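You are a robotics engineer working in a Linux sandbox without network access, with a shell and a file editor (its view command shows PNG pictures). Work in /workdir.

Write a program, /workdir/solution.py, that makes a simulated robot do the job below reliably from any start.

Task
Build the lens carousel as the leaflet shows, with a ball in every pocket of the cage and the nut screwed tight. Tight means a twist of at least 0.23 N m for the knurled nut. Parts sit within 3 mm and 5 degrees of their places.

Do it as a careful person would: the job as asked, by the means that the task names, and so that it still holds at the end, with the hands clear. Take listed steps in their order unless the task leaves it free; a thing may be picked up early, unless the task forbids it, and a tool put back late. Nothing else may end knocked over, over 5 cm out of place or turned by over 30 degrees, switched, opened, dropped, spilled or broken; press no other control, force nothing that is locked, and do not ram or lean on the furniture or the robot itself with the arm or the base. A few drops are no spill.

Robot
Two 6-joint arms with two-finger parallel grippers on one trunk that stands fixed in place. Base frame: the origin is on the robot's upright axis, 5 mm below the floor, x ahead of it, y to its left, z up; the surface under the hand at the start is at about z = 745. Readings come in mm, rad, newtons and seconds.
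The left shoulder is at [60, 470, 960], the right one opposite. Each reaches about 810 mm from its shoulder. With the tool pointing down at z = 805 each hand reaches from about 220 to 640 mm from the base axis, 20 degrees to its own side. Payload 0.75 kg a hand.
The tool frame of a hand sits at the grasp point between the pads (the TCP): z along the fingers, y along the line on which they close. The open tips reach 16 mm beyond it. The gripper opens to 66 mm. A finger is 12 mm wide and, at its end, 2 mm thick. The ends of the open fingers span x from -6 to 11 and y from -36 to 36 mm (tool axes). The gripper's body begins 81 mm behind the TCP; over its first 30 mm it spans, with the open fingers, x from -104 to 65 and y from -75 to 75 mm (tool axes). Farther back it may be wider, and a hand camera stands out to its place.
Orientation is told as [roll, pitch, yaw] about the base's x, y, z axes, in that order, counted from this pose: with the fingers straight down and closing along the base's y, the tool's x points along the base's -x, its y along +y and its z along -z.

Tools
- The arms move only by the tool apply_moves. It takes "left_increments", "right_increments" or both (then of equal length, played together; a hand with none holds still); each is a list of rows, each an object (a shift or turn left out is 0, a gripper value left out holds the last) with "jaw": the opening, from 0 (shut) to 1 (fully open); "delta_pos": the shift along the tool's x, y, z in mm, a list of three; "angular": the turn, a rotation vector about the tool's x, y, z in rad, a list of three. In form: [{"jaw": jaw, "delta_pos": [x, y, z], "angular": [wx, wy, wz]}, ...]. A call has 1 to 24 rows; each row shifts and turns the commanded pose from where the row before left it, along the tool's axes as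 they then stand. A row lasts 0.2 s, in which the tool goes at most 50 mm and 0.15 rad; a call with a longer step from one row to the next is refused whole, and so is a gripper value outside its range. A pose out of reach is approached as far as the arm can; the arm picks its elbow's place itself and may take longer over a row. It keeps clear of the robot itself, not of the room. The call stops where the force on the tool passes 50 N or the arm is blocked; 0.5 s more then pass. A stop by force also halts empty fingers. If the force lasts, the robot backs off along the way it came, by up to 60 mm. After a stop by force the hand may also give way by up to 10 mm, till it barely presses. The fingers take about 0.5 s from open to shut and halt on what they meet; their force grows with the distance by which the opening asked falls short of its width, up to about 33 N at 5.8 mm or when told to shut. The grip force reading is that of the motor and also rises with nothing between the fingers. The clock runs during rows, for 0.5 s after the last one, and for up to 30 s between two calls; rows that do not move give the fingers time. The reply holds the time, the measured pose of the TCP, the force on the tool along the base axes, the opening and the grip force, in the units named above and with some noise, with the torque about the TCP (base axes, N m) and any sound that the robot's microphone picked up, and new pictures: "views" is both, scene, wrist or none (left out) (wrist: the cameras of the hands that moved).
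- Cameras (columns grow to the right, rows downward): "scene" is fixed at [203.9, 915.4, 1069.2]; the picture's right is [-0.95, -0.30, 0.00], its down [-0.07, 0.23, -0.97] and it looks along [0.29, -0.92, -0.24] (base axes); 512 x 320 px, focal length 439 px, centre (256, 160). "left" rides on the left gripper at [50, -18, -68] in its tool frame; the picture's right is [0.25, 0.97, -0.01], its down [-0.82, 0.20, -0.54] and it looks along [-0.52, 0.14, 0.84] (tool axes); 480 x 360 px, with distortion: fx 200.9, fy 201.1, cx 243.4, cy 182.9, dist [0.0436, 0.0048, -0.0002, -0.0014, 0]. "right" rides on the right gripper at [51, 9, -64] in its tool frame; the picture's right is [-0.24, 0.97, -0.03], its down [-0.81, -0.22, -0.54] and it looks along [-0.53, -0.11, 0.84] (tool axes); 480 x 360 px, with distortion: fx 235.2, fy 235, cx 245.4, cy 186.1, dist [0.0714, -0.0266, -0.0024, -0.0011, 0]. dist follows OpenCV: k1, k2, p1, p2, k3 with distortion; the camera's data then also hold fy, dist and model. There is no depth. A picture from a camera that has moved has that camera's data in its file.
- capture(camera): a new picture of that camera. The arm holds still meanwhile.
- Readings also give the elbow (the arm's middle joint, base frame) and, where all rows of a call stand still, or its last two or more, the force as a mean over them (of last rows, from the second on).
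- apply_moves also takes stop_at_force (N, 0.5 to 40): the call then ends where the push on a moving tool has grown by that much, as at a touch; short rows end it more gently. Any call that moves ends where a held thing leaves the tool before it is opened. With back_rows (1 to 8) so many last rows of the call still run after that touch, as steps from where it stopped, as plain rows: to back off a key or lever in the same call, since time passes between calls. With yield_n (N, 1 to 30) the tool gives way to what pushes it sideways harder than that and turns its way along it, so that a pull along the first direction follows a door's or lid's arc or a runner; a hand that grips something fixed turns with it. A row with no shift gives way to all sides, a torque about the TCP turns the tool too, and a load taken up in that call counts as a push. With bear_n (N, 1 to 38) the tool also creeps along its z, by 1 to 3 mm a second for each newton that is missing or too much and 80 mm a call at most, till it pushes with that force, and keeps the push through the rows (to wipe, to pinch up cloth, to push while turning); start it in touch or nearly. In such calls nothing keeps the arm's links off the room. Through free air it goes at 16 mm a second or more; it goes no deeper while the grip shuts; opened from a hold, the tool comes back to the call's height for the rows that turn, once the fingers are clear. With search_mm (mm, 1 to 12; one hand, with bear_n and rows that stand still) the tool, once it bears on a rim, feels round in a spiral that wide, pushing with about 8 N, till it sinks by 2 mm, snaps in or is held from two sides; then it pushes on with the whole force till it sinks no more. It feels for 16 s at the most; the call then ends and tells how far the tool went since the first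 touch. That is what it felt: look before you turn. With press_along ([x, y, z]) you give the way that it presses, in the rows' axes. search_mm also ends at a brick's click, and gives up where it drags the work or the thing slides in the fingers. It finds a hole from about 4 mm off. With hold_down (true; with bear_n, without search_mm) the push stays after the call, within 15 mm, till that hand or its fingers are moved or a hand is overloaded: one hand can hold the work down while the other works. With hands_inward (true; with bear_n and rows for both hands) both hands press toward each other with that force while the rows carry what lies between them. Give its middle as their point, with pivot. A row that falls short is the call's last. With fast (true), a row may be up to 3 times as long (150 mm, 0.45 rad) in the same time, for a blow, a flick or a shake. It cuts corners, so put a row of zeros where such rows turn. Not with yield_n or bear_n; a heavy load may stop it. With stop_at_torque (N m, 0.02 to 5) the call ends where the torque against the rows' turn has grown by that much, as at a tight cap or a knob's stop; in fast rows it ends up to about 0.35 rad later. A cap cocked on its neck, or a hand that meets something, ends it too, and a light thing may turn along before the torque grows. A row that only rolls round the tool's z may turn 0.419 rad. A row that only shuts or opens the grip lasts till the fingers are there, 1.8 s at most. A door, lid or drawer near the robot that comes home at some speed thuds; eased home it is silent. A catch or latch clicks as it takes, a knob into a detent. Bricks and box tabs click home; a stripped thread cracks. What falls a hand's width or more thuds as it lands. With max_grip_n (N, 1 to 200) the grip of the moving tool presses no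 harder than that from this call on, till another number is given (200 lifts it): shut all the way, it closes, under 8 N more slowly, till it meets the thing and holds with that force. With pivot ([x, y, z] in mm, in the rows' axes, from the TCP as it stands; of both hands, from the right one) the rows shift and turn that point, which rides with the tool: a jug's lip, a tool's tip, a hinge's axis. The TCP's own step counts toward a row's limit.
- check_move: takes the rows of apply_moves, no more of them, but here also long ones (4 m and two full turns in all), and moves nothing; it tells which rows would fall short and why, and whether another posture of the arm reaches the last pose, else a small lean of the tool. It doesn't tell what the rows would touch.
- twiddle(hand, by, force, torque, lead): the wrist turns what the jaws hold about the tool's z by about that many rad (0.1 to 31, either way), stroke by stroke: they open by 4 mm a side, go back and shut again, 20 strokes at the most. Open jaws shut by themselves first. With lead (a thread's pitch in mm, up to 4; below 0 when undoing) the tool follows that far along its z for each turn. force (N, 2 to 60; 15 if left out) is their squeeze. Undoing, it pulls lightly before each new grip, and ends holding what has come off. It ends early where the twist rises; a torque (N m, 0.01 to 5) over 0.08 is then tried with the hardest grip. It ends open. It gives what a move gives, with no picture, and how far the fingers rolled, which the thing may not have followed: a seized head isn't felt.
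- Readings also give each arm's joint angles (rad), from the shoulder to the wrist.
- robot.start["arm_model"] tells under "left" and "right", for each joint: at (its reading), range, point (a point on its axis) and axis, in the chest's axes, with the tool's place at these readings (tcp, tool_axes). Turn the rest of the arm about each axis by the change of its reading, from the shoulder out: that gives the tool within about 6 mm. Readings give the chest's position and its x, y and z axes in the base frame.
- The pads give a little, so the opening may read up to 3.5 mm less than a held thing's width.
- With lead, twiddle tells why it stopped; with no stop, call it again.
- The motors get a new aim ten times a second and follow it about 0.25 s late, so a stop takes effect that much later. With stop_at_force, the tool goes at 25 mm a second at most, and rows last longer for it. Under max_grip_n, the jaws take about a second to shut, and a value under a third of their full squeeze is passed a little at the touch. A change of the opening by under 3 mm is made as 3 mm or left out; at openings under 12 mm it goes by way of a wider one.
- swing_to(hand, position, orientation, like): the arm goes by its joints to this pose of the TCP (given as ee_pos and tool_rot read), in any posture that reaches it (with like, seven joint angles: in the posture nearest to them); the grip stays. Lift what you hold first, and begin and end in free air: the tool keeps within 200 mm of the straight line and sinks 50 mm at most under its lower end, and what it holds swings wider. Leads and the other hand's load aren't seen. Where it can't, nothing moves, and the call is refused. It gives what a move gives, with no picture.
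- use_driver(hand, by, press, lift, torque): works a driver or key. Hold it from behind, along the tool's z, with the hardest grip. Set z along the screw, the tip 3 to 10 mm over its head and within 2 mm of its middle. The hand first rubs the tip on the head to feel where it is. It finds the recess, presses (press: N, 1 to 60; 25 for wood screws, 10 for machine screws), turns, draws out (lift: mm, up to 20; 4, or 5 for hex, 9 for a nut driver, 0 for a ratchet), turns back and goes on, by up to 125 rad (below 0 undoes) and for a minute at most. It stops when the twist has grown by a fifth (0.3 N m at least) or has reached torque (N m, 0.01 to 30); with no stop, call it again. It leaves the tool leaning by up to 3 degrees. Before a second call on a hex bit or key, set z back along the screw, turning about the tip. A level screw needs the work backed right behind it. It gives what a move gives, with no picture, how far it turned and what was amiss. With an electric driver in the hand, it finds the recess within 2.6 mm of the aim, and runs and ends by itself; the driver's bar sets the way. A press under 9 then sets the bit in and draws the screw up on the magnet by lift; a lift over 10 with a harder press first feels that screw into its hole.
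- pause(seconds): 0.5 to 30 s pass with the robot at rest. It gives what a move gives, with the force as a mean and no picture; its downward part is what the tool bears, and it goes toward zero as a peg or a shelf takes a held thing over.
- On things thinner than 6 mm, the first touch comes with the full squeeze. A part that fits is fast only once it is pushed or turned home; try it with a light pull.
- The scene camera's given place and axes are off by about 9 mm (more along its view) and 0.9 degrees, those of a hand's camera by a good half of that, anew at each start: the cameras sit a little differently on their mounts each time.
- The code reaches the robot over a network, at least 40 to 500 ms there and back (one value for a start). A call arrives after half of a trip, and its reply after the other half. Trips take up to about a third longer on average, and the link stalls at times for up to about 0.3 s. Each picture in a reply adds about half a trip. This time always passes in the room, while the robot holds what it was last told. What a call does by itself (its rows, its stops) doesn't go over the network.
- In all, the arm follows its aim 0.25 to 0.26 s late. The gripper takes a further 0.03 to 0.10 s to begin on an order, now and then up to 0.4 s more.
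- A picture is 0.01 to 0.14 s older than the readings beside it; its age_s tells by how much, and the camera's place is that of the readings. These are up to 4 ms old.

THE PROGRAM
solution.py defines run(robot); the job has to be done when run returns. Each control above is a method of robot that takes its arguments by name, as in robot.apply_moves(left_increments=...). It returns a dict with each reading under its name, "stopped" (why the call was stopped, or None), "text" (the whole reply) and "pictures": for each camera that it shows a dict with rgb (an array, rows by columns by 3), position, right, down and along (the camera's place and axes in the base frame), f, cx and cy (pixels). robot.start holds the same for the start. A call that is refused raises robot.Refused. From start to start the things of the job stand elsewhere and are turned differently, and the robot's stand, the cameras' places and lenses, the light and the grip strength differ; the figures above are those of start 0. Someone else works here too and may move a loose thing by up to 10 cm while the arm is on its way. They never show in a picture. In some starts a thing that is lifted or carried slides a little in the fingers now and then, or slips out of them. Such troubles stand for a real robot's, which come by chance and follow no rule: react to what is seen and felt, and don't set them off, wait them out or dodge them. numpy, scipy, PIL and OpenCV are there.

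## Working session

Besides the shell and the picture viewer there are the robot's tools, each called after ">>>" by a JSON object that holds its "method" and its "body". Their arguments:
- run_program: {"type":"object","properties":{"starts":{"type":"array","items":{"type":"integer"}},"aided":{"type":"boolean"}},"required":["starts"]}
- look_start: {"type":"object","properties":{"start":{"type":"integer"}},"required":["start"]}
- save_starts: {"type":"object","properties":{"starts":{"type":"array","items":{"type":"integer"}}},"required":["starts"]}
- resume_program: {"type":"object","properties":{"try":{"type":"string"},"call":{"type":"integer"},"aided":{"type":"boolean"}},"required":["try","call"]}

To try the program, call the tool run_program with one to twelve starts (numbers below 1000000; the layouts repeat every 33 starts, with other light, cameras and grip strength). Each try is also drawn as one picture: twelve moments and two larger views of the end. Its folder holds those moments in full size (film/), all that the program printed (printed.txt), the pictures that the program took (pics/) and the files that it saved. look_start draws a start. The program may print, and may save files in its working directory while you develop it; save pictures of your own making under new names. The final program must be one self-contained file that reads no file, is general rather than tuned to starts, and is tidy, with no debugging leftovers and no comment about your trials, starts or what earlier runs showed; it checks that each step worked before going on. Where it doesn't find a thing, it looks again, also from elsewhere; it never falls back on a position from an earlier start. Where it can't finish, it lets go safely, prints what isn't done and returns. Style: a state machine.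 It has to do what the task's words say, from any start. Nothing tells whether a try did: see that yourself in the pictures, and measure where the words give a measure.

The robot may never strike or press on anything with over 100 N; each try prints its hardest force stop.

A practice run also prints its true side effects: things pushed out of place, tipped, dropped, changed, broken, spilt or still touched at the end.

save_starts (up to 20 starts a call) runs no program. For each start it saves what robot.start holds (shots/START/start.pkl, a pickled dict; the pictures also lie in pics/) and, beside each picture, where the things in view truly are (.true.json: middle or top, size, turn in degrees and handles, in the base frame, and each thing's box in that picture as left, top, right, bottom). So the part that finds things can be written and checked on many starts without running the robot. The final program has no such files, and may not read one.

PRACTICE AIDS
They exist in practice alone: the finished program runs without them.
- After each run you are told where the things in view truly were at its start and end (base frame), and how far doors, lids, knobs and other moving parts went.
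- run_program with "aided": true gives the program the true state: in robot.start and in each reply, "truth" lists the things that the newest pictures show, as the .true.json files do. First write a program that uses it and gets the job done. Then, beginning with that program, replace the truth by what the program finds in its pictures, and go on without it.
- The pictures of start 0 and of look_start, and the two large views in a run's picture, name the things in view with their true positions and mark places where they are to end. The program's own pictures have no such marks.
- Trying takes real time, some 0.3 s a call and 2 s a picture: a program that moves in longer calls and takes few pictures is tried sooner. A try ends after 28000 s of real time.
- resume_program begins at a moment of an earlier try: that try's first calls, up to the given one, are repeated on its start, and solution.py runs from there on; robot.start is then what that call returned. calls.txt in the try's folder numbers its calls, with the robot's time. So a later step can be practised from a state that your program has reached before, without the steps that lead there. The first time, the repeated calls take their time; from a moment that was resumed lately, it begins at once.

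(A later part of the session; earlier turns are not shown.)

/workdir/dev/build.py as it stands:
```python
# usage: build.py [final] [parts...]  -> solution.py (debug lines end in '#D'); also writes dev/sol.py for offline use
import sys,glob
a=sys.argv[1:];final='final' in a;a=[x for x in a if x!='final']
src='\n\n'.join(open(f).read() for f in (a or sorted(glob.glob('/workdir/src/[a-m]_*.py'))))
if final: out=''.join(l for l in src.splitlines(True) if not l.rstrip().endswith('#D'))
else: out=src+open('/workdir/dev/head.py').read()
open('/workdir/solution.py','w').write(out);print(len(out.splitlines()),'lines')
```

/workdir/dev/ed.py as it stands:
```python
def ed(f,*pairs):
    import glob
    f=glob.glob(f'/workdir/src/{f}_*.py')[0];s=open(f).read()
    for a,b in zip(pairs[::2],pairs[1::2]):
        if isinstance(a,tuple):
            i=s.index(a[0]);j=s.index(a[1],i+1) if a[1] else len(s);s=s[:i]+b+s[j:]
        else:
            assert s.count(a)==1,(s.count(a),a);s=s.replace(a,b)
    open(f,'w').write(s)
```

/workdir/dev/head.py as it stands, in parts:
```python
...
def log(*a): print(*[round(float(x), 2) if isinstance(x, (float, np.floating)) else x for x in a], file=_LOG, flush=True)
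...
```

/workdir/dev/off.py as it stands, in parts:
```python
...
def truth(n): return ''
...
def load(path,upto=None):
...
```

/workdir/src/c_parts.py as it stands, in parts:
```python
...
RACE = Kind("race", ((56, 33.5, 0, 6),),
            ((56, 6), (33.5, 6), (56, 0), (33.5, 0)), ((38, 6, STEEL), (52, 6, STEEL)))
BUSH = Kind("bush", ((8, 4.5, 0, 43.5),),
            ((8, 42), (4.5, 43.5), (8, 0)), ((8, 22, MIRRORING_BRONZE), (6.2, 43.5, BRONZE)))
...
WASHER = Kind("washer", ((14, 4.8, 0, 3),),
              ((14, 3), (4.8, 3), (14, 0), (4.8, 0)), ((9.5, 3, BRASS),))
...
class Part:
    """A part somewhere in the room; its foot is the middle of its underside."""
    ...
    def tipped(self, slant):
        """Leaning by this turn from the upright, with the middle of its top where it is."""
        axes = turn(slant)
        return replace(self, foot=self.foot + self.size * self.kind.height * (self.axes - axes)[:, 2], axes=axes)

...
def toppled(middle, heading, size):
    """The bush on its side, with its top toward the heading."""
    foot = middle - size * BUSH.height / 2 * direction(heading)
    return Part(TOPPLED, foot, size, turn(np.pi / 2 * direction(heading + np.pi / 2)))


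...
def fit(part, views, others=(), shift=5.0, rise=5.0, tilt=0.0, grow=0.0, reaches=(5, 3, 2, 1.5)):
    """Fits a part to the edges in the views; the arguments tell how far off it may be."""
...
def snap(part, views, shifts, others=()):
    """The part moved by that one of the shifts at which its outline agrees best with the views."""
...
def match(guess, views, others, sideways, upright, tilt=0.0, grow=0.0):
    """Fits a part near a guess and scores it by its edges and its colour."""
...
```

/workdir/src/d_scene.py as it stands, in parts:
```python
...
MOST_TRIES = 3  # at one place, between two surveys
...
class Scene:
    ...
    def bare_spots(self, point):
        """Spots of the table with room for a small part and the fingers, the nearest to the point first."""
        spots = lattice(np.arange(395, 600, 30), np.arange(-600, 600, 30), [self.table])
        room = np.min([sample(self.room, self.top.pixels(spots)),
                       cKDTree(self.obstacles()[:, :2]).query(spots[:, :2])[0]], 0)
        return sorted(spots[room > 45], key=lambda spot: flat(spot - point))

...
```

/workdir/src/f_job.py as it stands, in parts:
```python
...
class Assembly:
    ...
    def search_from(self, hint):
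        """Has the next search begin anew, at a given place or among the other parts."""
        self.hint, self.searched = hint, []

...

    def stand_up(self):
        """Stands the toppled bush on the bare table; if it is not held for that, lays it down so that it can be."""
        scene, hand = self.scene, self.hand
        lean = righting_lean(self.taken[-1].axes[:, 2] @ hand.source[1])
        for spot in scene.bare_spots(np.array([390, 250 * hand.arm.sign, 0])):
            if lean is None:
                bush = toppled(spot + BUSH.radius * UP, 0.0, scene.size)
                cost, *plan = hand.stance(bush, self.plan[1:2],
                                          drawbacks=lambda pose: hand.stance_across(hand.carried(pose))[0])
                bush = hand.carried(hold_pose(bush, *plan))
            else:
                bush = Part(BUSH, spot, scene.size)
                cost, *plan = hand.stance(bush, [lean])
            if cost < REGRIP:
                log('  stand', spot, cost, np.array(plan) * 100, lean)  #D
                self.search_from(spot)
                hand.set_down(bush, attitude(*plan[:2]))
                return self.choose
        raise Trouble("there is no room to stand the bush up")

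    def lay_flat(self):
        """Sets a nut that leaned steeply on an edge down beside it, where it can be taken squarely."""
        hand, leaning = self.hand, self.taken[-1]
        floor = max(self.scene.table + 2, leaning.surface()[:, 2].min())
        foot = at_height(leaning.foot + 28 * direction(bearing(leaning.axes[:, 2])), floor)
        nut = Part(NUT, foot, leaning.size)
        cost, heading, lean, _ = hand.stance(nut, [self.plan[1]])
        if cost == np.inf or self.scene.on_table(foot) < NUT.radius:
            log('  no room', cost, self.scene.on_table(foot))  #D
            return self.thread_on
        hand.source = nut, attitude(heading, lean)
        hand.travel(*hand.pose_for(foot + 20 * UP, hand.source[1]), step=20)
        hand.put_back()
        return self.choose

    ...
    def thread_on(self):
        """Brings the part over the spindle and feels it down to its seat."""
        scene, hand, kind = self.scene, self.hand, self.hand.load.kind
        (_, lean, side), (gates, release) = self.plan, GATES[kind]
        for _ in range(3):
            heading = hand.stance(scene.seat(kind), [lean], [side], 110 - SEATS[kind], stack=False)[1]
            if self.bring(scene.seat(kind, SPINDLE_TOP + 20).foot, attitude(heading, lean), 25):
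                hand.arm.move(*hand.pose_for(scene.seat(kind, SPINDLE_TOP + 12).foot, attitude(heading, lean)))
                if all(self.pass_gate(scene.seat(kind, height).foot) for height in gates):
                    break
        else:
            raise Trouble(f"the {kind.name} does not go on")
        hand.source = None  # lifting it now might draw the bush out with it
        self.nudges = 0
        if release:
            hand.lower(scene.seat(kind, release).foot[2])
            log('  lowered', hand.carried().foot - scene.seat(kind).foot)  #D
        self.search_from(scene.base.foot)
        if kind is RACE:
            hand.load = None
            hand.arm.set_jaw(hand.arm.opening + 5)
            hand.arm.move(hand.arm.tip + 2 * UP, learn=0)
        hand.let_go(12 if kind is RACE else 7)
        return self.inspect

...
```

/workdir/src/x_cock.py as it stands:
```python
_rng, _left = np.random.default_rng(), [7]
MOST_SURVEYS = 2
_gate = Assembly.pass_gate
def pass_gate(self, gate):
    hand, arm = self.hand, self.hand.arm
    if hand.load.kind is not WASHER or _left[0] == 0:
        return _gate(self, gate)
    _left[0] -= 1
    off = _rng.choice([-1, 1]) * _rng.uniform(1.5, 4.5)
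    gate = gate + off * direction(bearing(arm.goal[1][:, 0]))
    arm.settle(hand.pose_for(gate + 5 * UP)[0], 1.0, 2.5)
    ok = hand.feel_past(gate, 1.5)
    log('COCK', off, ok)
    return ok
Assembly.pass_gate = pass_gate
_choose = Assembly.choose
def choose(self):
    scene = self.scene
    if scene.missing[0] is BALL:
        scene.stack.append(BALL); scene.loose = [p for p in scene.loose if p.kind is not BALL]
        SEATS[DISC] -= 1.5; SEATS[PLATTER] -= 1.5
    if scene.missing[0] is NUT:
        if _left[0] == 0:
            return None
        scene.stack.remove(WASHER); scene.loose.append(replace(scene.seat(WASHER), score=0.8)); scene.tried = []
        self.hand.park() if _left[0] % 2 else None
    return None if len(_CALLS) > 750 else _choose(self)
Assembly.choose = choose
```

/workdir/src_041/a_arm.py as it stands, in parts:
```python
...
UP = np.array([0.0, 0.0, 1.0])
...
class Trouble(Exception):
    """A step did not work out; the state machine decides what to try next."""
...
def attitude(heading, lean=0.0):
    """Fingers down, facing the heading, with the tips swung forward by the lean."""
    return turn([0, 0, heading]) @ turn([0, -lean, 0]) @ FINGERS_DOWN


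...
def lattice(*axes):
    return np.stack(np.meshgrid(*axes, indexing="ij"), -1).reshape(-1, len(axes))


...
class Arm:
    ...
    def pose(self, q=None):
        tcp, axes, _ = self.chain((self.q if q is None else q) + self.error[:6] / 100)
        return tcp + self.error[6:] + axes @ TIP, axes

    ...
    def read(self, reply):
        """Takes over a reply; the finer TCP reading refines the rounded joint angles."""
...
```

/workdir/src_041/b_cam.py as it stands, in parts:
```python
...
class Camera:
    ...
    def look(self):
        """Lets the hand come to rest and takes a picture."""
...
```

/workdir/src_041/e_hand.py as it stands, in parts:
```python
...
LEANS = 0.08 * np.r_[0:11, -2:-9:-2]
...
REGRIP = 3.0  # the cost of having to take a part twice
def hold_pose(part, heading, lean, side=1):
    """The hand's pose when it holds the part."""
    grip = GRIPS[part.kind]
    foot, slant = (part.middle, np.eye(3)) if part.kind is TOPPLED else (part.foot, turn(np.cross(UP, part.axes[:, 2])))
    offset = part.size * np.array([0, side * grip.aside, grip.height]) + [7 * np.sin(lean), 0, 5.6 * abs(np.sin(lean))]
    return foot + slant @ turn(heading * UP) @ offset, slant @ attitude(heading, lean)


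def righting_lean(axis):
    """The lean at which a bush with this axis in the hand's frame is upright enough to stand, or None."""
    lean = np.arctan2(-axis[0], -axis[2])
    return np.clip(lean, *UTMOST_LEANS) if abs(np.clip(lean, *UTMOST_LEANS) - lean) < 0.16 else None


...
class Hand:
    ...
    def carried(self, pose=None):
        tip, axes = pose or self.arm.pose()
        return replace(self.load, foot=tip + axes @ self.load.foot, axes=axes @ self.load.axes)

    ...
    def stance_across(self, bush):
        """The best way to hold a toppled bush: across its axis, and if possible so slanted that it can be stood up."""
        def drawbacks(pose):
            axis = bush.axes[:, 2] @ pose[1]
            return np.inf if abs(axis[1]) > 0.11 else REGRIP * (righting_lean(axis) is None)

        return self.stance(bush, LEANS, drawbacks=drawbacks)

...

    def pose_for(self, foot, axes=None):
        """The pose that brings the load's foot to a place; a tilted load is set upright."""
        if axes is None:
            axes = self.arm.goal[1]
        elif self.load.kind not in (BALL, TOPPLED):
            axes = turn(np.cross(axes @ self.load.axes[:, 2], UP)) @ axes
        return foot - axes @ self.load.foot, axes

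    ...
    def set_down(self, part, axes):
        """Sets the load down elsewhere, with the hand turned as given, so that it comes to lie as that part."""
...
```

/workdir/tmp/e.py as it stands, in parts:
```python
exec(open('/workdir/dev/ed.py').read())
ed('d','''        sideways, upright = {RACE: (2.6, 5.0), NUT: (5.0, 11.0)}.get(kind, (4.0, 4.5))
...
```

```bash
cd /workdir && grep -h 'past washer' runs/0[2-4]*/log.txt | grep -v 'runs/04[2-4]' | awk '{print $3}' | sort -n | uniq -c | tr '\n' ';'; echo; grep -h 'past washer' runs/0[23]*/log.txt | sed 's/.*washer [0-9]* \[//; s/\].*//' | awk '{x+=$1;xx+=$1*$1;y+=$2;yy+=$2*$2;n++} END {print n, x/n, sqrt(xx/n-(x/n)^2), y/n, sqrt(yy/n-(y/n)^2)}'; grep -E '^==|search|found|close' runs/053_start177/log.txt | awk '/press_home left washer 605/{f=1} f' | grep -vE '== (choose|search)' | cut -c1-150 | head -60; cat src/b_cam.py | sed -n 1,140p
```

```text
     75 0;     43 1;      4 2;      5 3;      1 4;      1 5;      2 6;      1 11;      1 13;      1 14;
126 -0.98254 1.11932 0.00555556 0.522404
== press_home left washer 605.6 412
== inspect left washer 613.2 417
== fetch_base left washer 619.0 422
  search [400.3  36.7 757.2] [] [(392, 4, 798, 180, -166)]
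  search [290.3  36.7 757.2] [] [(392, 4, 798, 180, -166)]
  search [510.3  36.7 757.2] [] [(392, 4, 798, 180, -166)]
  search [ 400.3 -103.3  757.2] [] [(392, 4, 798, 180, -166)]
  search [400.3 176.7 757.2] [] [(392, 4, 798, 180, -166)]
  search [ 290.3 -103.3  757.2] [] [(392, 4, 798, 180, -166)]
  search [290.3 176.7 757.2] [] [(392, 4, 798, 180, -166)]
  search [ 510.3 -103.3  757.2] [] [(392, 4, 798, 180, -166)]
  search [510.3 176.7 757.2] [] [(392, 4, 798, 180, -166)]
  search [620.3  36.7 757.2] [] [(392, 4, 798, 180, -166)]
  search [ 620.3 -103.3  757.2] [] [(392, 4, 798, 180, -166)]
  search [620.3 176.7 757.2] [] [(392, 4, 798, 180, -166)]
  search [ 400.3 -243.3  757.2] [] [(392, 4, 798, 180, -166)]
  search [400.3 316.7 757.2] [] [(392, 4, 798, 180, -166)]
  search [290.3 316.7 757.2] [] [(392, 4, 798, 180, -166)]
  search [ 510.3 -243.3  757.2] [] [(392, 4, 798, 180, -166)]
  search [510.3 316.7 757.2] [] [(392, 4, 798, 180, -166)]
  search [730.3  36.7 757.2] [] [(392, 4, 798, 180, -166)]
== survey left washer 777.3 508
  found nut [([407, -363, 755], 0.83)]
  found washer []
== change_hands left washer 851.4 547
== inspect left washer 851.4 547
== free left washer 860.1 551
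== press_home left washer 860.1 551
== inspect left washer 868.3 557
== fetch_base left washer 874.2 562
  search [400.3  36.7 757.2] [([394.0, 1.0, 797.0], 0.53)] [(392, 4, 798, 180, -166)]
== take left washer 878.8 566
  close washer [394.1   1.1 797.5] d [-0.2 -0.1  0.5] 0.0 0.76 lead 0.53 [(392, 4, 798, 180, -166)]
== thread_on left washer 900.5 583
== inspect left washer 915.9 595
== free left washer 921.9 600
== press_home left washer 921.9 600
== inspect left washer 929.2 605
== fetch_base left nut 935.1 610
== take left washer 935.1 610
  close washer [399.8  35.9 813.9] d [-0.2 -0.5 -0.1] 0.0 0.75 lead 0.8 [(398, 39, 814, 180, -133)]
== thread_on left washer 951.7 622
== inspect left washer 963.8 631
== fetch_base left nut 969.5 636
== take left washer 973.3 637
  close washer [399.5  36.2 813.3] d [-0.3 -0.3 -0.7] 0.0 0.77 lead 0.8 [(398, 39, 814, 180, 170)]
== thread_on left washer 992.1 649
== inspect left washer 1015.5 670
== fetch_base left nut 1021.8 675
# ---------------------------------------------------------------- cameras

# Corners of a finger in the tool frame, with y counted outward from its pad.
FINGER = np.array([(7.63, 2.16, 16), (7.63, 0, 16), (-2.05, 0, 16), (14.9, 17.8, -20), (-15.1, 3.57, -20),
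                   (-2, 2, 16), (15, 3.5, -20), (-15, 18, -20), (-29, 7, -58), (24, 32, -45), (24, 6, -45)])
# Stretches of its silhouette: two corners, and the shares of the way between them that are used.
FINGER_EDGES = [(3, 0, np.linspace(0, 0.92, 20)), (1, 2, np.linspace(0.2, 0.8, 8)),
                (2, 4, np.linspace(0.05, 1, 20))]
# Log red, green and blue to brightness, redness and yellowness.
TONES = np.array([[1 / 3, 1 / 3, 1 / 3], [1.2, -1.2, 0], [0.6, 0.6, -1.2]], np.float32)
PAPER_TINT = 0.055, 0.105  # redness and yellowness


def sample(image, pixels):
    """Interpolated image values at an array of pixel positions."""
    count = pixels.size // 2
    grid = np.zeros((count // 512 + 1, 512, 2), np.float32)
    grid.reshape(-1, 2)[:count] = pixels.reshape(-1, 2)
    values = cv2.remap(image, grid, None, cv2.INTER_LINEAR, borderMode=cv2.BORDER_REPLICATE)
    return values.reshape((-1,) + image.shape[2:])[:count].reshape(pixels.shape[:-1] + image.shape[2:])


def normals(pixels, ahead):
    """Unit normals of a picture curve, from its points and points a little farther along."""
    along = ahead - pixels
    along /= np.linalg.norm(along, axis=-1, keepdims=True) + 1e-9
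    return np.stack([-along[..., 1], along[..., 0]], -1)


class Camera:
    """A hand's camera: its lens and where it sits in the tool frame."""

    def __init__(self, arm):
        self.arm = arm
        picture = arm.robot.start["pictures"][arm.side]
        self.focus = np.array([picture["f"], picture.get("fy", picture["f"])])
        self.centre = np.array([picture["cx"], picture["cy"]])
        self.distortion = np.array(picture.get("dist", np.zeros(5)), float)
        self.size = picture["rgb"].shape[:2]
        self.acuity = 0.3  # the fine contrast with which it shows a polished ball
        self.cast = np.ones(3, np.float32)  # its gains for red, green and blue in this light
        tool = Rotation.from_euler("xyz", arm.reading("tool_rot")).as_matrix() @ FINGERS_DOWN
        self.place = tool.T @ (np.array(picture["position"]) - arm.reading("ee_pos"))
        self.axes = tool.T @ turn(turn_vector(np.array([picture[k] for k in ("right", "down", "along")]).T))

    def pixels(self, points):
        """Where points given in the camera's own frame appear."""
        depth = np.maximum(points[..., 2], 1.0)
        x, y = points[..., 0] / depth, points[..., 1] / depth
        r = np.minimum(x * x + y * y, 2.6)
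        k1, k2, p1, p2, k3 = self.distortion
        gain = 1 + r * (k1 + r * (k2 + r * k3))
        bent = [x * gain + 2 * p1 * x * y + p2 * (r + 2 * x * x), y * gain + p1 * (r + 2 * y * y) + 2 * p2 * x * y]
        return np.stack(bent, -1) * self.focus + self.centre

    def rays(self, pixels):
        lens = np.array([[self.focus[0], 0, self.centre[0]], [0, self.focus[1], self.centre[1]], [0, 0, 1]])
        straight = cv2.undistortPoints(np.array(pixels, float).reshape(-1, 1, 2), lens, self.distortion)
        rays = np.c_[straight[:, 0], np.ones(len(straight))]
        return rays / np.linalg.norm(rays, axis=1, keepdims=True)

    def clear_pixels(self, opening):
        """1 where the picture shows the room, 0 on the fingers and at the border."""
        mask = np.ones(self.size, np.uint8)
        for side in (-1, 1):
            corners = (FINGER + [0, opening / 2, 0]) * [1, side, 1]
            pixels = self.pixels((corners - self.place) @ self.axes)
            cv2.fillConvexPoly(mask, cv2.convexHull(pixels.astype(np.int32)), 0)
        return cv2.erode(mask, np.ones((9, 9)), borderType=cv2.BORDER_CONSTANT, borderValue=0)

    def fit_mount(self, views):
        """Measures the camera's place and its sharpness on the outline of the open fingers."""
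        grey = np.mean([view.colour.mean(2) for view in views], 0)
        opening = np.mean([view.opening for view in views])
        points, ahead = [], []
        for side in (-1, 1):
            corners = (FINGER + [0, opening / 2, 0]) * [1, side, 1]
            for a, b, shares in FINGER_EDGES:
                points.append(corners[a] + np.outer(shares, corners[b] - corners[a]))
                ahead.append(points[-1] + 0.01 * side * (corners[b] - corners[a]))
        points, ahead = np.vstack(points), np.vstack(ahead)

        def seen(x, what=points):
            return self.pixels((what - self.place - x[:3]) @ turn(x[3:] / 100) @ self.axes)

        tips = points[:, 2] > 4
        normal = normals(seen(np.zeros(6)), seen(np.zeros(6), ahead))
        shifts = lattice(*[np.arange(-28.0, 28.1)] * 3)
        votes = np.zeros(len(shifts))
        for point, outward in zip(points[tips], normal[tips]):
            pixels = self.pixels((point - self.place - shifts) @ self.axes)
            votes += np.clip(np.log(sample(grey, pixels + 2 * outward) / sample(grey, pixels - 2 * outward)), -0.3, 0.4)
        x = np.r_[shifts[votes.argmax()], 0, 0, 0]
        for reach in (8, 5, 3, 2, 1.5, 1.5):
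            pixels, offsets = seen(x), np.arange(-reach, reach + 0.01, 0.25)
            line = pixels[:, None] + normal[:, None] * offsets[:, None]
            rise = sample(grey, line + 0.7 * normal[:, None]) - sample(grey, line - 0.7 * normal[:, None])
            crest = np.clip(rise - 0.7 * rise.max(1, keepdims=True), 0, None) + 1e-9
            edges = pixels + normal * (crest @ offsets / crest.sum(1))[:, None]
            inside = ((pixels > 3) & (pixels < np.array(self.size[::-1]) - 4)).all(1)
            weight = np.clip(rise.max(1) / 15, 0, 1) ** 2 * inside
            for _ in range(3):
                x = robust_step(lambda y: ((seen(y) - edges) * normal).sum(1), x, weight, reach / 5,
                                np.repeat([0.05, 2.5], 3))
        log('mount', self.arm.side, x, np.median(abs(((seen(x) - edges) * normal).sum(1))), weight.mean())  #D
        near, far = (sample(grey, seen(x) + d * normal) - sample(grey, seen(x) - d * normal) for d in (0.7, 4))
        sharpness = np.clip(np.percentile((near / np.maximum(far, 1))[inside], 70), 0.35, 0.7)
        self.acuity = 0.3 * (sharpness / 0.6) ** 1.5 * (self.focus[0] / 220) ** 2.3
        self.place, self.axes = self.place + x[:3], turn(x[3:] / 100) @ self.axes

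    def fit_cast(self, views, paper):
        """Measures the camera's colour cast on the blank parts of the leaflet."""
        sights = [(view, view.pixels(paper)) for view in views if view.camera is self]
        tones = np.vstack([view.tones(pixels)[sample(view.clear, pixels) > 0] for view, pixels in sights])
        if len(tones) > 200:
            tint = np.median(tones[tones[:, 0] >= np.median(tones[:, 0]), 1:], 0) - PAPER_TINT
            log('cast', 100 * tint)  #D
            self.cast *= np.exp(np.linalg.solve(TONES, np.r_[0, np.clip(tint, -0.2, 0.2)]))
        for view, _ in sights:
            view.update()

    def look(self):
        """Lets the hand come to rest and takes a picture."""
        self.arm.play([{}], views="wrist")
        pictures = self.arm.reply.get("pictures") or {}
        if self.arm.side not in pictures:
            pictures = self.arm.robot.capture(camera=self.arm.side)["pictures"]
        return View(self, pictures[self.arm.side])


class View:
    """A hand camera's picture with the joint readings that it was taken at."""

    def __init__(self, camera, picture):
        self.camera, self.q, self.opening = camera, camera.arm.q, camera.arm.opening
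        self.rgb = picture["rgb"]  #D
        self.colour = cv2.GaussianBlur(picture["rgb"].astype(np.float32), (0, 0), 0.7) + 25
        self.update()

    def locate(self):
```

```bash
cd /workdir && python - <<'EOF'
exec(open('/workdir/dev/ed.py').read())
ed('e',
'''    def pose_for(self, foot, axes=None):
''',
'''    def swivel(self):
        """Looks how far a thin load has turned about the line on which the fingers close."""
        views, level, axes = [self.camera.look()], self.carried(), self.arm.pose()[1]
        slides = lattice([-1, 0, 1], [0], np.arange(-3, 1.1, 1)) @ axes.T
        parts = [fit(snap(level.tipped(angle * axes[:, 1]), views, slides), views, (), 1, 1, 0.03, reaches=(3, 2, 1.5))
                 for angle in np.linspace(-1.2, 1.2, 17)]
        log('  swivel', ' '.join(str(int(100 * p.score)) for p in parts), truth('washer'), len(_CALLS) - 1)  #D
        return max(parts, key=lambda part: part.score).tilt

    def pose_for(self, foot, axes=None):
''')
ed('f',
('    def stand_up(self):','    def lay_flat(self):'),
'''    def set_aside(self, placing):
        """Sets the load down on the nearest bare spot for which the function gives a part and a good stance."""
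        for spot in self.scene.bare_spots(np.array([390, 250 * self.hand.arm.sign, 0])):
            part, (cost, heading, lean, _) = placing(spot)
            if cost < REGRIP:
                log('  aside', spot, cost, heading, lean)  #D
                self.search_from(spot)
                self.hand.set_down(part, attitude(heading, lean))
                return self.choose
        raise Trouble(f"there is no room to set the {self.hand.load.kind.name} down")

    def stand_up(self):
        """Stands the toppled bush on the table; if it is not held for that, lays it down so that it can be."""
        hand, size = self.hand, self.scene.size
        lean = righting_lean(self.taken[-1].axes[:, 2] @ hand.source[1])

        def standing(spot):
            bush = Part(BUSH, spot, size)
            return bush, hand.stance(bush, [lean])

        def lying(spot):
            bush = toppled(spot + BUSH.radius * UP, 0.0, size)
            stance = hand.stance(bush, self.plan[1:2], drawbacks=lambda pose: hand.stance_across(hand.carried(pose))[0])
            return hand.carried(hold_pose(bush, *stance[1:])), stance

        return self.set_aside(lying if lean is None else standing)

    def level_washer(self):
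        """Lays a washer that has swivelled in the fingers on the table, where it can be taken squarely."""
        def level(spot):
            washer = Part(WASHER, spot, self.scene.size)
            return washer, self.hand.stance(washer, LEANS[:5])

        return self.set_aside(level)

''',
'''        self.search_from(scene.base.foot)
        if kind is RACE:
''',
'''        if kind is WASHER and sum(part.kind is kind for part in self.taken) < MOST_TRIES and hand.swivel() > 0.4:
            return self.level_washer
        self.search_from(scene.base.foot)
        if kind is RACE:
''')
s=open('src/x_cock.py').read()
s=s.replace("_rng.uniform(1.5, 4.5)","_rng.uniform(2.5, 6.5)").replace("[7]","[8]").replace("scene.tried = []","scene.tried = []; self.taken = [p for p in self.taken if p.kind is not WASHER]")
s=s.replace("if hand.load.kind is not WASHER or _left[0] == 0:","if hand.load.kind is not WASHER or _left[0] == 0 or sum(p.kind is WASHER for p in self.taken) > 1:")
open('src/x_cock.py','w').write(s)
EOF
python dev/build.py src/[a-m]_*.py src/x_cock.py
```

```text
2190 lines
```

>>> {"method": "run_program", "body": {"starts": [180,147,177,174,176,178,181,144], "aided": true}}

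```text
start 180: the program ran to its end; ended at 1228 s after 754 calls; force stops 0; side effects: none; picture: runs/054_start180/film.png
truly, at the start (base frame, mm): spindle base middle [460.0, 95.0, 775.0], turned -81.0 degrees; grooved race middle [511.0, -96.0, 753.0], turned 67.0 degrees; bronze bush middle [425.0, -201.0, 764.0], turned 131.0 degrees; ball cage middle [508.0, -235.0, 748.0], turned 62.0 degrees; steel ball middle [336.0, 262.0, 750.0], turned -12.0 degrees; steel ball middle [365.0, 433.0, 750.0], turned 172.0 degrees; steel ball middle [331.0, 420.0, 750.0], turned 80.0 degrees; steel ball middle [478.0, 273.0, 750.0], turned 77.0 degrees; steel ball middle [569.0, 289.0, 750.0], turned -180.0 degrees; steel ball middle [585.0, 362.0, 750.0], turned 2.0 degrees; steel ball middle [486.0, 243.0, 750.0], turned -15.0 degrees; steel ball middle [594.0, 394.0, 750.0], turned 166.0 degrees; thrust disc middle [373.0, -88.0, 747.0], turned -143.0 degrees; acacia platter middle [485.0, 397.0, 754.0], turned 53.0 degrees; brass washer middle [397.0, -267.0, 750.0], turned 95.0 degrees; knurled nut middle [312.0, -275.0, 750.0], turned 3.0 degrees
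truly, at the end (base frame, mm): spindle base middle [336.0, 79.0, 775.0], turned -49.0 degrees; grooved race middle [336.0, 78.0, 753.0], turned 57.0 degrees; steel ball middle [339.0, 306.0, 754.0], turned -94.0 degrees; steel ball middle [594.0, 394.0, 750.0], turned 166.0 degrees; acacia platter middle [337.0, 79.0, 785.0], turned 7.0 degrees; brass washer middle [367.0, 61.0, 792.0], turned 109.0 degrees; knurled nut middle [312.0, -276.0, 750.0], turned 3.0 degrees; platter board middle [459.0, 376.0, 741.0], turned -94.0 degrees; bearing board middle [442.0, -163.0, 744.0], turned -92.0 degrees
Not done: the washer is not in place; the nut is not in place; the nut is not tight

start 147: the program ran to its end; ended at 991 s after 594 calls; force stops 0; side effects: none; picture: runs/054_start147/film.png
truly, at the start (base frame, mm): spindle base middle [459.0, 95.0, 775.0], turned -81.0 degrees; grooved race middle [511.0, -96.0, 753.0], turned 67.0 degrees; bronze bush middle [425.0, -201.0, 764.0], turned 131.0 degrees; ball cage middle [508.0, -234.0, 748.0], turned 62.0 degrees; steel ball middle [336.0, 262.0, 750.0], turned -12.0 degrees; steel ball middle [365.0, 433.0, 750.0], turned 172.0 degrees; steel ball middle [331.0, 420.0, 750.0], turned 80.0 degrees; steel ball middle [478.0, 273.0, 750.0], turned 77.0 degrees; steel ball middle [339.0, 307.0, 754.0], turned -94.0 degrees; steel ball middle [569.0, 289.0, 750.0], turned -180.0 degrees; steel ball middle [585.0, 362.0, 750.0], turned 2.0 degrees; steel ball middle [486.0, 243.0, 750.0], turned -15.0 degrees; steel ball middle [594.0, 394.0, 750.0], turned 166.0 degrees; thrust disc middle [373.0, -87.0, 747.0], turned -143.0 degrees; acacia platter middle [485.0, 398.0, 754.0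], turned 53.0 degrees; brass washer middle [397.0, -267.0, 750.0], turned 95.0 degrees
truly, at the end (base frame, mm): spindle base middle [349.0, 86.0, 775.0], turned -62.0 degrees; grooved race middle [350.0, 85.0, 753.0], turned 55.0 degrees; steel ball middle [335.0, 262.0, 750.0], turned -11.0 degrees; steel ball middle [364.0, 433.0, 750.0], turned 172.0 degrees; steel ball middle [330.0, 420.0, 750.0], turned 80.0 degrees; steel ball middle [477.0, 273.0, 750.0], turned 77.0 degrees; steel ball middle [339.0, 307.0, 754.0], turned -94.0 degrees; steel ball middle [568.0, 290.0, 750.0], turned -179.0 degrees; steel ball middle [584.0, 363.0, 750.0], turned 2.0 degrees; steel ball middle [486.0, 243.0, 750.0], turned -15.0 degrees; steel ball middle [593.0, 394.0, 750.0], turned 166.0 degrees; acacia platter middle [350.0, 86.0, 785.0], turned 9.0 degrees; brass washer middle [413.0, -353.0, 746.0], turned -162.0 degrees; knurled nut middle [310.0, -275.0, 750.0], turned 3.0 degrees; platter board middle [458.0, 377.0, 741.0], turned -94.0 degrees; bearing board middle [439.0, -163.0, 744.0], turned -92.0 degrees
Setback with the bush in thread_on: stopped in row 4 (right hand): the held thing left the tool; the commanded pose is now the measured one
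Not done: the washer is not in place; the nut is not in place; the nut is not tight

start 177: the program ran to its end; ended at 1125 s after 752 calls; force stops 0; side effects: none; picture: runs/054_start177/film.png
truly, at the start (base frame, mm): spindle base middle [485.0, 40.0, 788.0], turned -163.0 degrees; grooved race middle [557.0, -165.0, 766.0], turned -60.0 degrees; bronze bush middle [445.0, -284.0, 777.0], turned -130.0 degrees; ball cage middle [684.0, -296.0, 758.0], turned 45.0 degrees; steel ball middle [256.0, 390.0, 767.0], turned -77.0 degrees; steel ball middle [537.0, 227.0, 763.0], turned 29.0 degrees; steel ball middle [276.0, 299.0, 767.0], turned -77.0 degrees; steel ball middle [385.0, 193.0, 763.0], turned -3.0 degrees; steel ball middle [266.0, 344.0, 767.0], turned -178.0 degrees; steel ball middle [521.0, 337.0, 763.0], turned 42.0 degrees; steel ball middle [527.0, 278.0, 763.0], turned 122.0 degrees; steel ball middle [431.0, 202.0, 763.0], turned -174.0 degrees; steel ball middle [500.0, 195.0, 763.0], turned 20.0 degrees; thrust disc middle [426.0, -191.0, 760.0], turned -165.0 degrees; acacia platter middle [409.0, 335.0, 767.0], turned 64.0 degrees; brass washer middle [490.0, -359.0, 763.0], turned -95.0 degrees
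truly, at the end (base frame, mm): spindle base middle [393.0, 34.0, 788.0], turned -142.0 degrees; grooved race middle [393.0, 34.0, 766.0], turned -58.0 degrees; steel ball middle [255.0, 391.0, 767.0], turned -77.0 degrees; steel ball middle [537.0, 227.0, 763.0], turned 29.0 degrees; steel ball middle [276.0, 300.0, 767.0], turned -78.0 degrees; steel ball middle [266.0, 345.0, 767.0], turned -177.0 degrees; steel ball middle [521.0, 337.0, 763.0], turned 41.0 degrees; steel ball middle [527.0, 278.0, 763.0], turned 122.0 degrees; steel ball middle [500.0, 195.0, 763.0], turned 20.0 degrees; acacia platter middle [392.0, 35.0, 797.0], turned 32.0 degrees; brass washer middle [516.0, 120.0, 759.0], turned -37.0 degrees; knurled nut middle [407.0, -360.0, 763.0], turned 100.0 degrees; platter board middle [390.0, 309.0, 754.0], turned -77.0 degrees; bearing board middle [507.0, -248.0, 757.0], turned -78.0 degrees
Setback with the washer in level_washer: stopped in row 2 (left hand): the held thing left the tool; the commanded pose is now the measured one
Not done: the washer is not in place; the nut is not in place; the nut is not tight

start 174: the program ran to its end; ended at 827 s after 652 calls; force stops 0; side effects: none; picture: runs/054_start174/film.png
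truly, at the start (base frame, mm): spindle base middle [515.0, 72.0, 790.0], turned -80.0 degrees; grooved race middle [559.0, -153.0, 768.0], turned 85.0 degrees; bronze bush middle [353.0, -200.0, 779.0], turned 69.0 degrees; ball cage middle [427.0, -116.0, 763.0], turned -112.0 degrees; steel ball middle [334.0, 421.0, 765.0], turned -90.0 degrees; steel ball middle [357.0, 405.0, 765.0], turned 68.0 degrees; steel ball middle [345.0, 324.0, 765.0], turned -68.0 degrees; steel ball middle [341.0, 258.0, 771.0], turned -27.0 degrees; steel ball middle [598.0, 248.0, 765.0], turned 133.0 degrees; steel ball middle [563.0, 255.0, 765.0], turned -23.0 degrees; steel ball middle [475.0, 210.0, 765.0], turned 107.0 degrees; steel ball middle [624.0, 318.0, 755.0], turned 157.0 degrees; steel ball middle [593.0, 376.0, 765.0], turned -22.0 degrees; thrust disc middle [570.0, -344.0, 762.0], turned 6.0 degrees; acacia platter middle [480.0, 359.0, 770.0], turned -40.0 degrees; brass washer middle [407.0, -300.0, 765.0], turned -120.0 degrees
truly, at the end (base frame, mm): spindle base middle [373.0, 81.0, 790.0], turned -70.0 degrees; grooved race middle [373.0, 81.0, 768.0], turned 91.0 degrees; ball cage middle [372.0, 81.0, 778.0], turned -97.0 degrees; steel ball middle [345.0, 324.0, 765.0], turned -68.0 degrees; steel ball middle [341.0, 258.0, 771.0], turned -27.0 degrees; steel ball middle [598.0, 247.0, 765.0], turned 133.0 degrees; steel ball middle [563.0, 255.0, 765.0], turned -23.0 degrees; steel ball middle [475.0, 210.0, 765.0], turned 107.0 degrees; steel ball middle [624.0, 318.0, 755.0], turned 157.0 degrees; steel ball middle [593.0, 376.0, 765.0], turned -22.0 degrees; acacia platter middle [372.0, 81.0, 800.0], turned -76.0 degrees; brass washer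 middle [372.0, 82.0, 818.0], turned -147.0 degrees; knurled nut middle [343.0, -292.0, 765.0], turned -43.0 degrees; platter board middle [455.0, 335.0, 756.0], turned -88.0 degrees; bearing board middle [478.0, -210.0, 759.0], turned -105.0 degrees
Setback with the race in thread_on: stopped in row 3 (right hand): the held thing left the tool; the commanded pose is now the measured one
Setback with the washer in take: the washer is not in the fingers
Not done: the nut is not in place; the nut is not tight

start 176: the program ran to its end; ended at 1007 s after 744 calls; force stops 0; side effects: none; picture: runs/054_start176/film.png
truly, at the start (base frame, mm): spindle base middle [480.0, 181.0, 777.0], turned -103.0 degrees; grooved race middle [571.0, -16.0, 757.0], turned -108.0 degrees; bronze bush middle [381.0, -169.0, 767.0], turned 59.0 degrees; ball cage middle [541.0, -142.0, 752.0], turned -174.0 degrees; steel ball middle [315.0, 554.0, 758.0], turned -85.0 degrees; steel ball middle [319.0, 511.0, 758.0], turned -85.0 degrees; steel ball middle [587.0, 337.0, 745.0], turned -100.0 degrees; steel ball middle [396.0, 586.0, 754.0], turned 125.0 degrees; steel ball middle [460.0, 368.0, 754.0], turned -72.0 degrees; steel ball middle [345.0, 334.0, 754.0], turned 14.0 degrees; steel ball middle [428.0, 360.0, 759.0], turned 47.0 degrees; steel ball middle [524.0, 361.0, 759.0], turned 80.0 degrees; steel ball middle [579.0, 408.0, 745.0], turned -54.0 degrees; thrust disc middle [445.0, 15.0, 752.0], turned 74.0 degrees; acacia platter middle [450.0, 485.0, 758.0], turned -29.0 degrees; brass washer middle [434.0, -152.0, 754.0], turned -92.0 degrees
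truly, at the end (base frame, mm): spindle base middle [335.0, 94.0, 777.0], turned -68.0 degrees; grooved race middle [335.0, 95.0, 757.0], turned -45.0 degrees; ball cage middle [335.0, 94.0, 766.0], turned -126.0 degrees; steel ball middle [314.0, 554.0, 758.0], turned -85.0 degrees; steel ball middle [318.0, 511.0, 758.0], turned -85.0 degrees; steel ball middle [395.0, 586.0, 754.0], turned 125.0 degrees; steel ball middle [460.0, 368.0, 754.0], turned -73.0 degrees; steel ball middle [345.0, 334.0, 754.0], turned 14.0 degrees; steel ball middle [427.0, 360.0, 759.0], turned 47.0 degrees; steel ball middle [527.0, 364.0, 758.0], turned 74.0 degrees; steel ball middle [579.0, 408.0, 745.0], turned -54.0 degrees; acacia platter middle [335.0, 95.0, 786.0], turned -86.0 degrees; brass washer middle [341.0, 62.0, 787.0], turned -92.0 degrees; knurled nut middle [347.0, -52.0, 745.0], turned -95.0 degrees; platter board middle [428.0, 462.0, 746.0], turned -85.0 degrees
Setback with the washer in thread_on: the washer does not go on
Not done: the washer is not in place; the nut is not in place; the nut is not tight

start 178: the program ran to its end; ended at 737 s after 633 calls; force stops 0; side effects: none; picture: runs/054_start178/film.png
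truly, at the start (base frame, mm): spindle base middle [436.0, 64.0, 791.0], turned -95.0 degrees; grooved race middle [482.0, -136.0, 768.0], turned -103.0 degrees; bronze bush middle [302.0, -331.0, 779.0], turned -5.0 degrees; ball cage middle [520.0, -347.0, 763.0], turned -58.0 degrees; steel ball middle [314.0, 425.0, 765.0], turned 74.0 degrees; steel ball middle [309.0, 371.0, 765.0], turned -112.0 degrees; steel ball middle [470.0, 242.0, 765.0], turned 98.0 degrees; steel ball middle [335.0, 460.0, 765.0], turned -149.0 degrees; steel ball middle [274.0, 277.0, 765.0], turned 74.0 degrees; steel ball middle [424.0, 266.0, 765.0], turned -30.0 degrees; steel ball middle [371.0, 223.0, 765.0], turned -123.0 degrees; steel ball middle [302.0, 224.0, 765.0], turned -19.0 degrees; steel ball middle [509.0, 232.0, 765.0], turned -16.0 degrees; thrust disc middle [335.0, -121.0, 762.0], turned 32.0 degrees; acacia platter middle [527.0, 412.0, 770.0], turned -83.0 degrees; brass washer middle [350.0, -309.0, 765.0], turned 105.0 degrees
truly, at the end (base frame, mm): spindle base middle [438.0, 68.0, 791.0], turned -93.0 degrees; grooved race middle [439.0, 68.0, 768.0], turned -123.0 degrees; steel ball middle [314.0, 425.0, 765.0], turned 74.0 degrees; steel ball middle [309.0, 371.0, 765.0], turned -112.0 degrees; steel ball middle [470.0, 242.0, 765.0], turned 98.0 degrees; steel ball middle [335.0, 460.0, 765.0], turned -149.0 degrees; steel ball middle [274.0, 277.0, 765.0], turned 74.0 degrees; steel ball middle [424.0, 266.0, 765.0], turned -30.0 degrees; steel ball middle [371.0, 223.0, 765.0], turned -123.0 degrees; steel ball middle [302.0, 224.0, 765.0], turned -19.0 degrees; steel ball middle [509.0, 232.0, 765.0], turned -16.0 degrees; acacia platter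 middle [437.0, 68.0, 801.0], turned -120.0 degrees; brass washer middle [438.0, 68.0, 819.0], turned -51.0 degrees; knurled nut middle [330.0, -222.0, 765.0], turned 19.0 degrees; platter board middle [410.0, 329.0, 756.0], turned -91.0 degrees; bearing board middle [400.0, -202.0, 759.0], turned -94.0 degrees
Setback with the washer in level_washer: stopped in row 4 (left hand): the held thing left the tool; the commanded pose is now the measured one
Not done: the nut is not in place; the nut is not tight

start 181: the program ran to its end; ended at 913 s after 684 calls; force stops 0; side effects: none; picture: runs/054_start181/film.png
truly, at the start (base frame, mm): spindle base middle [522.0, 19.0, 782.0], turned -83.0 degrees; grooved race middle [526.0, -190.0, 761.0], turned -84.0 degrees; bronze bush middle [368.0, -320.0, 771.0], turned 112.0 degrees; ball cage middle [585.0, -336.0, 756.0], turned -100.0 degrees; steel ball middle [347.0, 390.0, 758.0], turned 91.0 degrees; steel ball middle [358.0, 338.0, 758.0], turned 155.0 degrees; steel ball middle [363.0, 278.0, 758.0], turned -55.0 degrees; steel ball middle [347.0, 244.0, 762.0], turned -86.0 degrees; steel ball middle [355.0, 184.0, 758.0], turned -111.0 degrees; steel ball middle [395.0, 165.0, 762.0], turned -86.0 degrees; steel ball middle [552.0, 194.0, 758.0], turned -84.0 degrees; steel ball middle [587.0, 226.0, 758.0], turned 66.0 degrees; steel ball middle [343.0, 133.0, 749.0], turned -85.0 degrees; thrust disc middle [390.0, -186.0, 756.0], turned -149.0 degrees; acacia platter middle [476.0, 304.0, 763.0], turned -40.0 degrees; brass washer middle [416.0, -357.0, 758.0], turned 75.0 degrees
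truly, at the end (base frame, mm): spindle base middle [400.0, 34.0, 782.0], turned -96.0 degrees; grooved race middle [400.0, 34.0, 761.0], turned -90.0 degrees; steel ball middle [347.0, 390.0, 758.0], turned 91.0 degrees; steel ball middle [358.0, 338.0, 758.0], turned 155.0 degrees; steel ball middle [363.0, 278.0, 758.0], turned -55.0 degrees; steel ball middle [395.0, 165.0, 762.0], turned -86.0 degrees; steel ball middle [552.0, 194.0, 758.0], turned -84.0 degrees; acacia platter middle [400.0, 36.0, 791.0], turned -74.0 degrees; brass washer middle [400.0, 34.0, 808.0], turned -75.0 degrees; knurled nut middle [302.0, -350.0, 749.0], turned 63.0 degrees; platter board middle [454.0, 281.0, 750.0], turned -86.0 degrees; bearing board middle [455.0, -255.0, 753.0], turned -90.0 degrees
Setback with the race in take: stopped in row 3 (right hand): the held thing left the tool; the commanded pose is now the measured one
Not done: the nut is not in place; the nut is not tight

start 144: the program ran to its end; ended at 1094 s after 772 calls; force stops 0; side effects: none; picture: runs/054_start144/film.png
truly, at the start (base frame, mm): spindle base middle [485.0, 40.0, 788.0], turned -163.0 degrees; grooved race middle [557.0, -165.0, 766.0], turned -60.0 degrees; bronze bush middle [445.0, -284.0, 777.0], turned -130.0 degrees; ball cage middle [684.0, -296.0, 758.0], turned 45.0 degrees; steel ball middle [256.0, 390.0, 767.0], turned -77.0 degrees; steel ball middle [537.0, 227.0, 763.0], turned 29.0 degrees; steel ball middle [276.0, 299.0, 767.0], turned -77.0 degrees; steel ball middle [385.0, 193.0, 763.0], turned -3.0 degrees; steel ball middle [266.0, 344.0, 767.0], turned -178.0 degrees; steel ball middle [521.0, 337.0, 763.0], turned 42.0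 degrees; steel ball middle [527.0, 278.0, 763.0], turned 122.0 degrees; steel ball middle [431.0, 202.0, 763.0], turned -174.0 degrees; steel ball middle [500.0, 195.0, 763.0], turned 20.0 degrees; thrust disc middle [426.0, -191.0, 760.0], turned -165.0 degrees; acacia platter middle [409.0, 335.0, 767.0], turned 64.0 degrees; brass washer middle [490.0, -359.0, 763.0], turned -95.0 degrees
truly, at the end (base frame, mm): spindle base middle [399.0, 46.0, 788.0], turned -160.0 degrees; grooved race middle [398.0, 46.0, 766.0], turned -53.0 degrees; steel ball middle [255.0, 391.0, 767.0], turned -77.0 degrees; steel ball middle [537.0, 227.0, 763.0], turned 29.0 degrees; steel ball middle [275.0, 300.0, 767.0], turned -77.0 degrees; steel ball middle [385.0, 194.0, 763.0], turned -3.0 degrees; steel ball middle [265.0, 345.0, 767.0], turned -178.0 degrees; steel ball middle [520.0, 338.0, 763.0], turned 41.0 degrees; steel ball middle [526.0, 278.0, 763.0], turned 122.0 degrees; steel ball middle [430.0, 202.0, 763.0], turned -174.0 degrees; steel ball middle [499.0, 195.0, 763.0], turned 20.0 degrees; acacia platter middle [398.0, 47.0, 797.0], turned 36.0 degrees; brass washer middle [399.0, 47.0, 814.0], turned -29.0 degrees; knurled nut middle [408.0, -360.0, 763.0], turned 100.0 degrees; platter board middle [389.0, 309.0, 754.0], turned -77.0 degrees; bearing board middle [507.0, -247.0, 757.0], turned -78.0 degrees
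Setback with the race in take: stopped in row 3 (right hand): the held thing left the tool; the commanded pose is now the measured one
Not done: the washer is not in place; the nut is not in place; the nut is not tight
```

```bash
cd /workdir && cat > dev/sw.py <<'EOF'
import re,glob,sys
import numpy as np
for f in sorted(glob.glob(f'runs/{sys.argv[1]}_*/log.txt')):
    out=[]
    for l in open(f):
        m=re.match(r'  swivel ([-\d ]+) \[(.*)\] (\d+)',l)
        if m:
            s=np.array(m[1].split(),int);t=eval('['+m[2]+']')
            t=min(t[0][3],180-t[0][3]) if t else -1
            out.append(f'{t}/{round(np.degrees(np.linspace(-1.2,1.2,17)[s.argmax()]))}({s.max()},{s[7:10].max()})')
        elif l.startswith('== level_washer'): out.append('L')
        elif l.startswith('== press_home') and 'washer' in l: out.append('P')
        elif l.startswith('== search') and 'washer' in l: out.append('s')
        elif l.startswith('== survey') and 'washer' in l: out.append('SURVEY')
        elif l.startswith('!!'): out.append('!')
        elif l.startswith('== fetch_base') and ' nut ' in l: out.append('ok |')
    print(f[5:17],' '.join(out).replace('s s','ss').replace('s s','ss'))
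EOF
python dev/sw.py 054
```

```text
054_start144 ! 25/26(49,28) L 0/0(50,50) ok | 3/-34(65,56) L 2/-9(58,58) ok | 7/-34(62,57) L 1/0(58,58) ok | 1/0(54,54) ok | 34/-52(76,48) L 2/-26(64,61) L ok | 0/-43(53,47) L 1/-26(59,59) ok |
054_start147 ! 60/43(31,5) L sssssssssssssssss SURVEY P P ssssssssssssssssssssssssss SURVEY
054_start174 ! 4/0(48,48) ok | 11/-26(62,61) L ! 2/0(54,54) ok | 2/0(57,57) ok | 17/-17(64,61) ok |
054_start176 1/-17(38,37) ok | ! sssssssssssssss SURVEY P P ssssssssssssssssssssssssssssssss SURVEY
054_start177 9/9(57,57) ok | 2/-9(46,46) ok | 47/-69(32,18) L 2/-26(56,51) L ! ok | 44/-43(76,63) L sssssssssssssssssssss SURVEY P P ssssssssssssssssssss
054_start178 3/0(56,56) ok | 1/0(62,62) ok | 1/-34(57,50) L 0/0(52,52) ok | 1/0(51,51) ok | 1/-43(50,49) L ! P s 1/0(55,55) ok | 1/0(50,50) ok |
054_start180 13/9(52,52) ok | 9/-43(63,62) L 1/-34(65,60) L ok | 13/9(51,51) P sssssssssssssssss SURVEY P ssssssssssssssssssssssssssssssssss
054_start181 ! 14/9(45,45) ok | 7/-34(79,74) L 1/-34(55,54) L ok | 3/0(70,70) ok | 2/0(65,65) ok |
```

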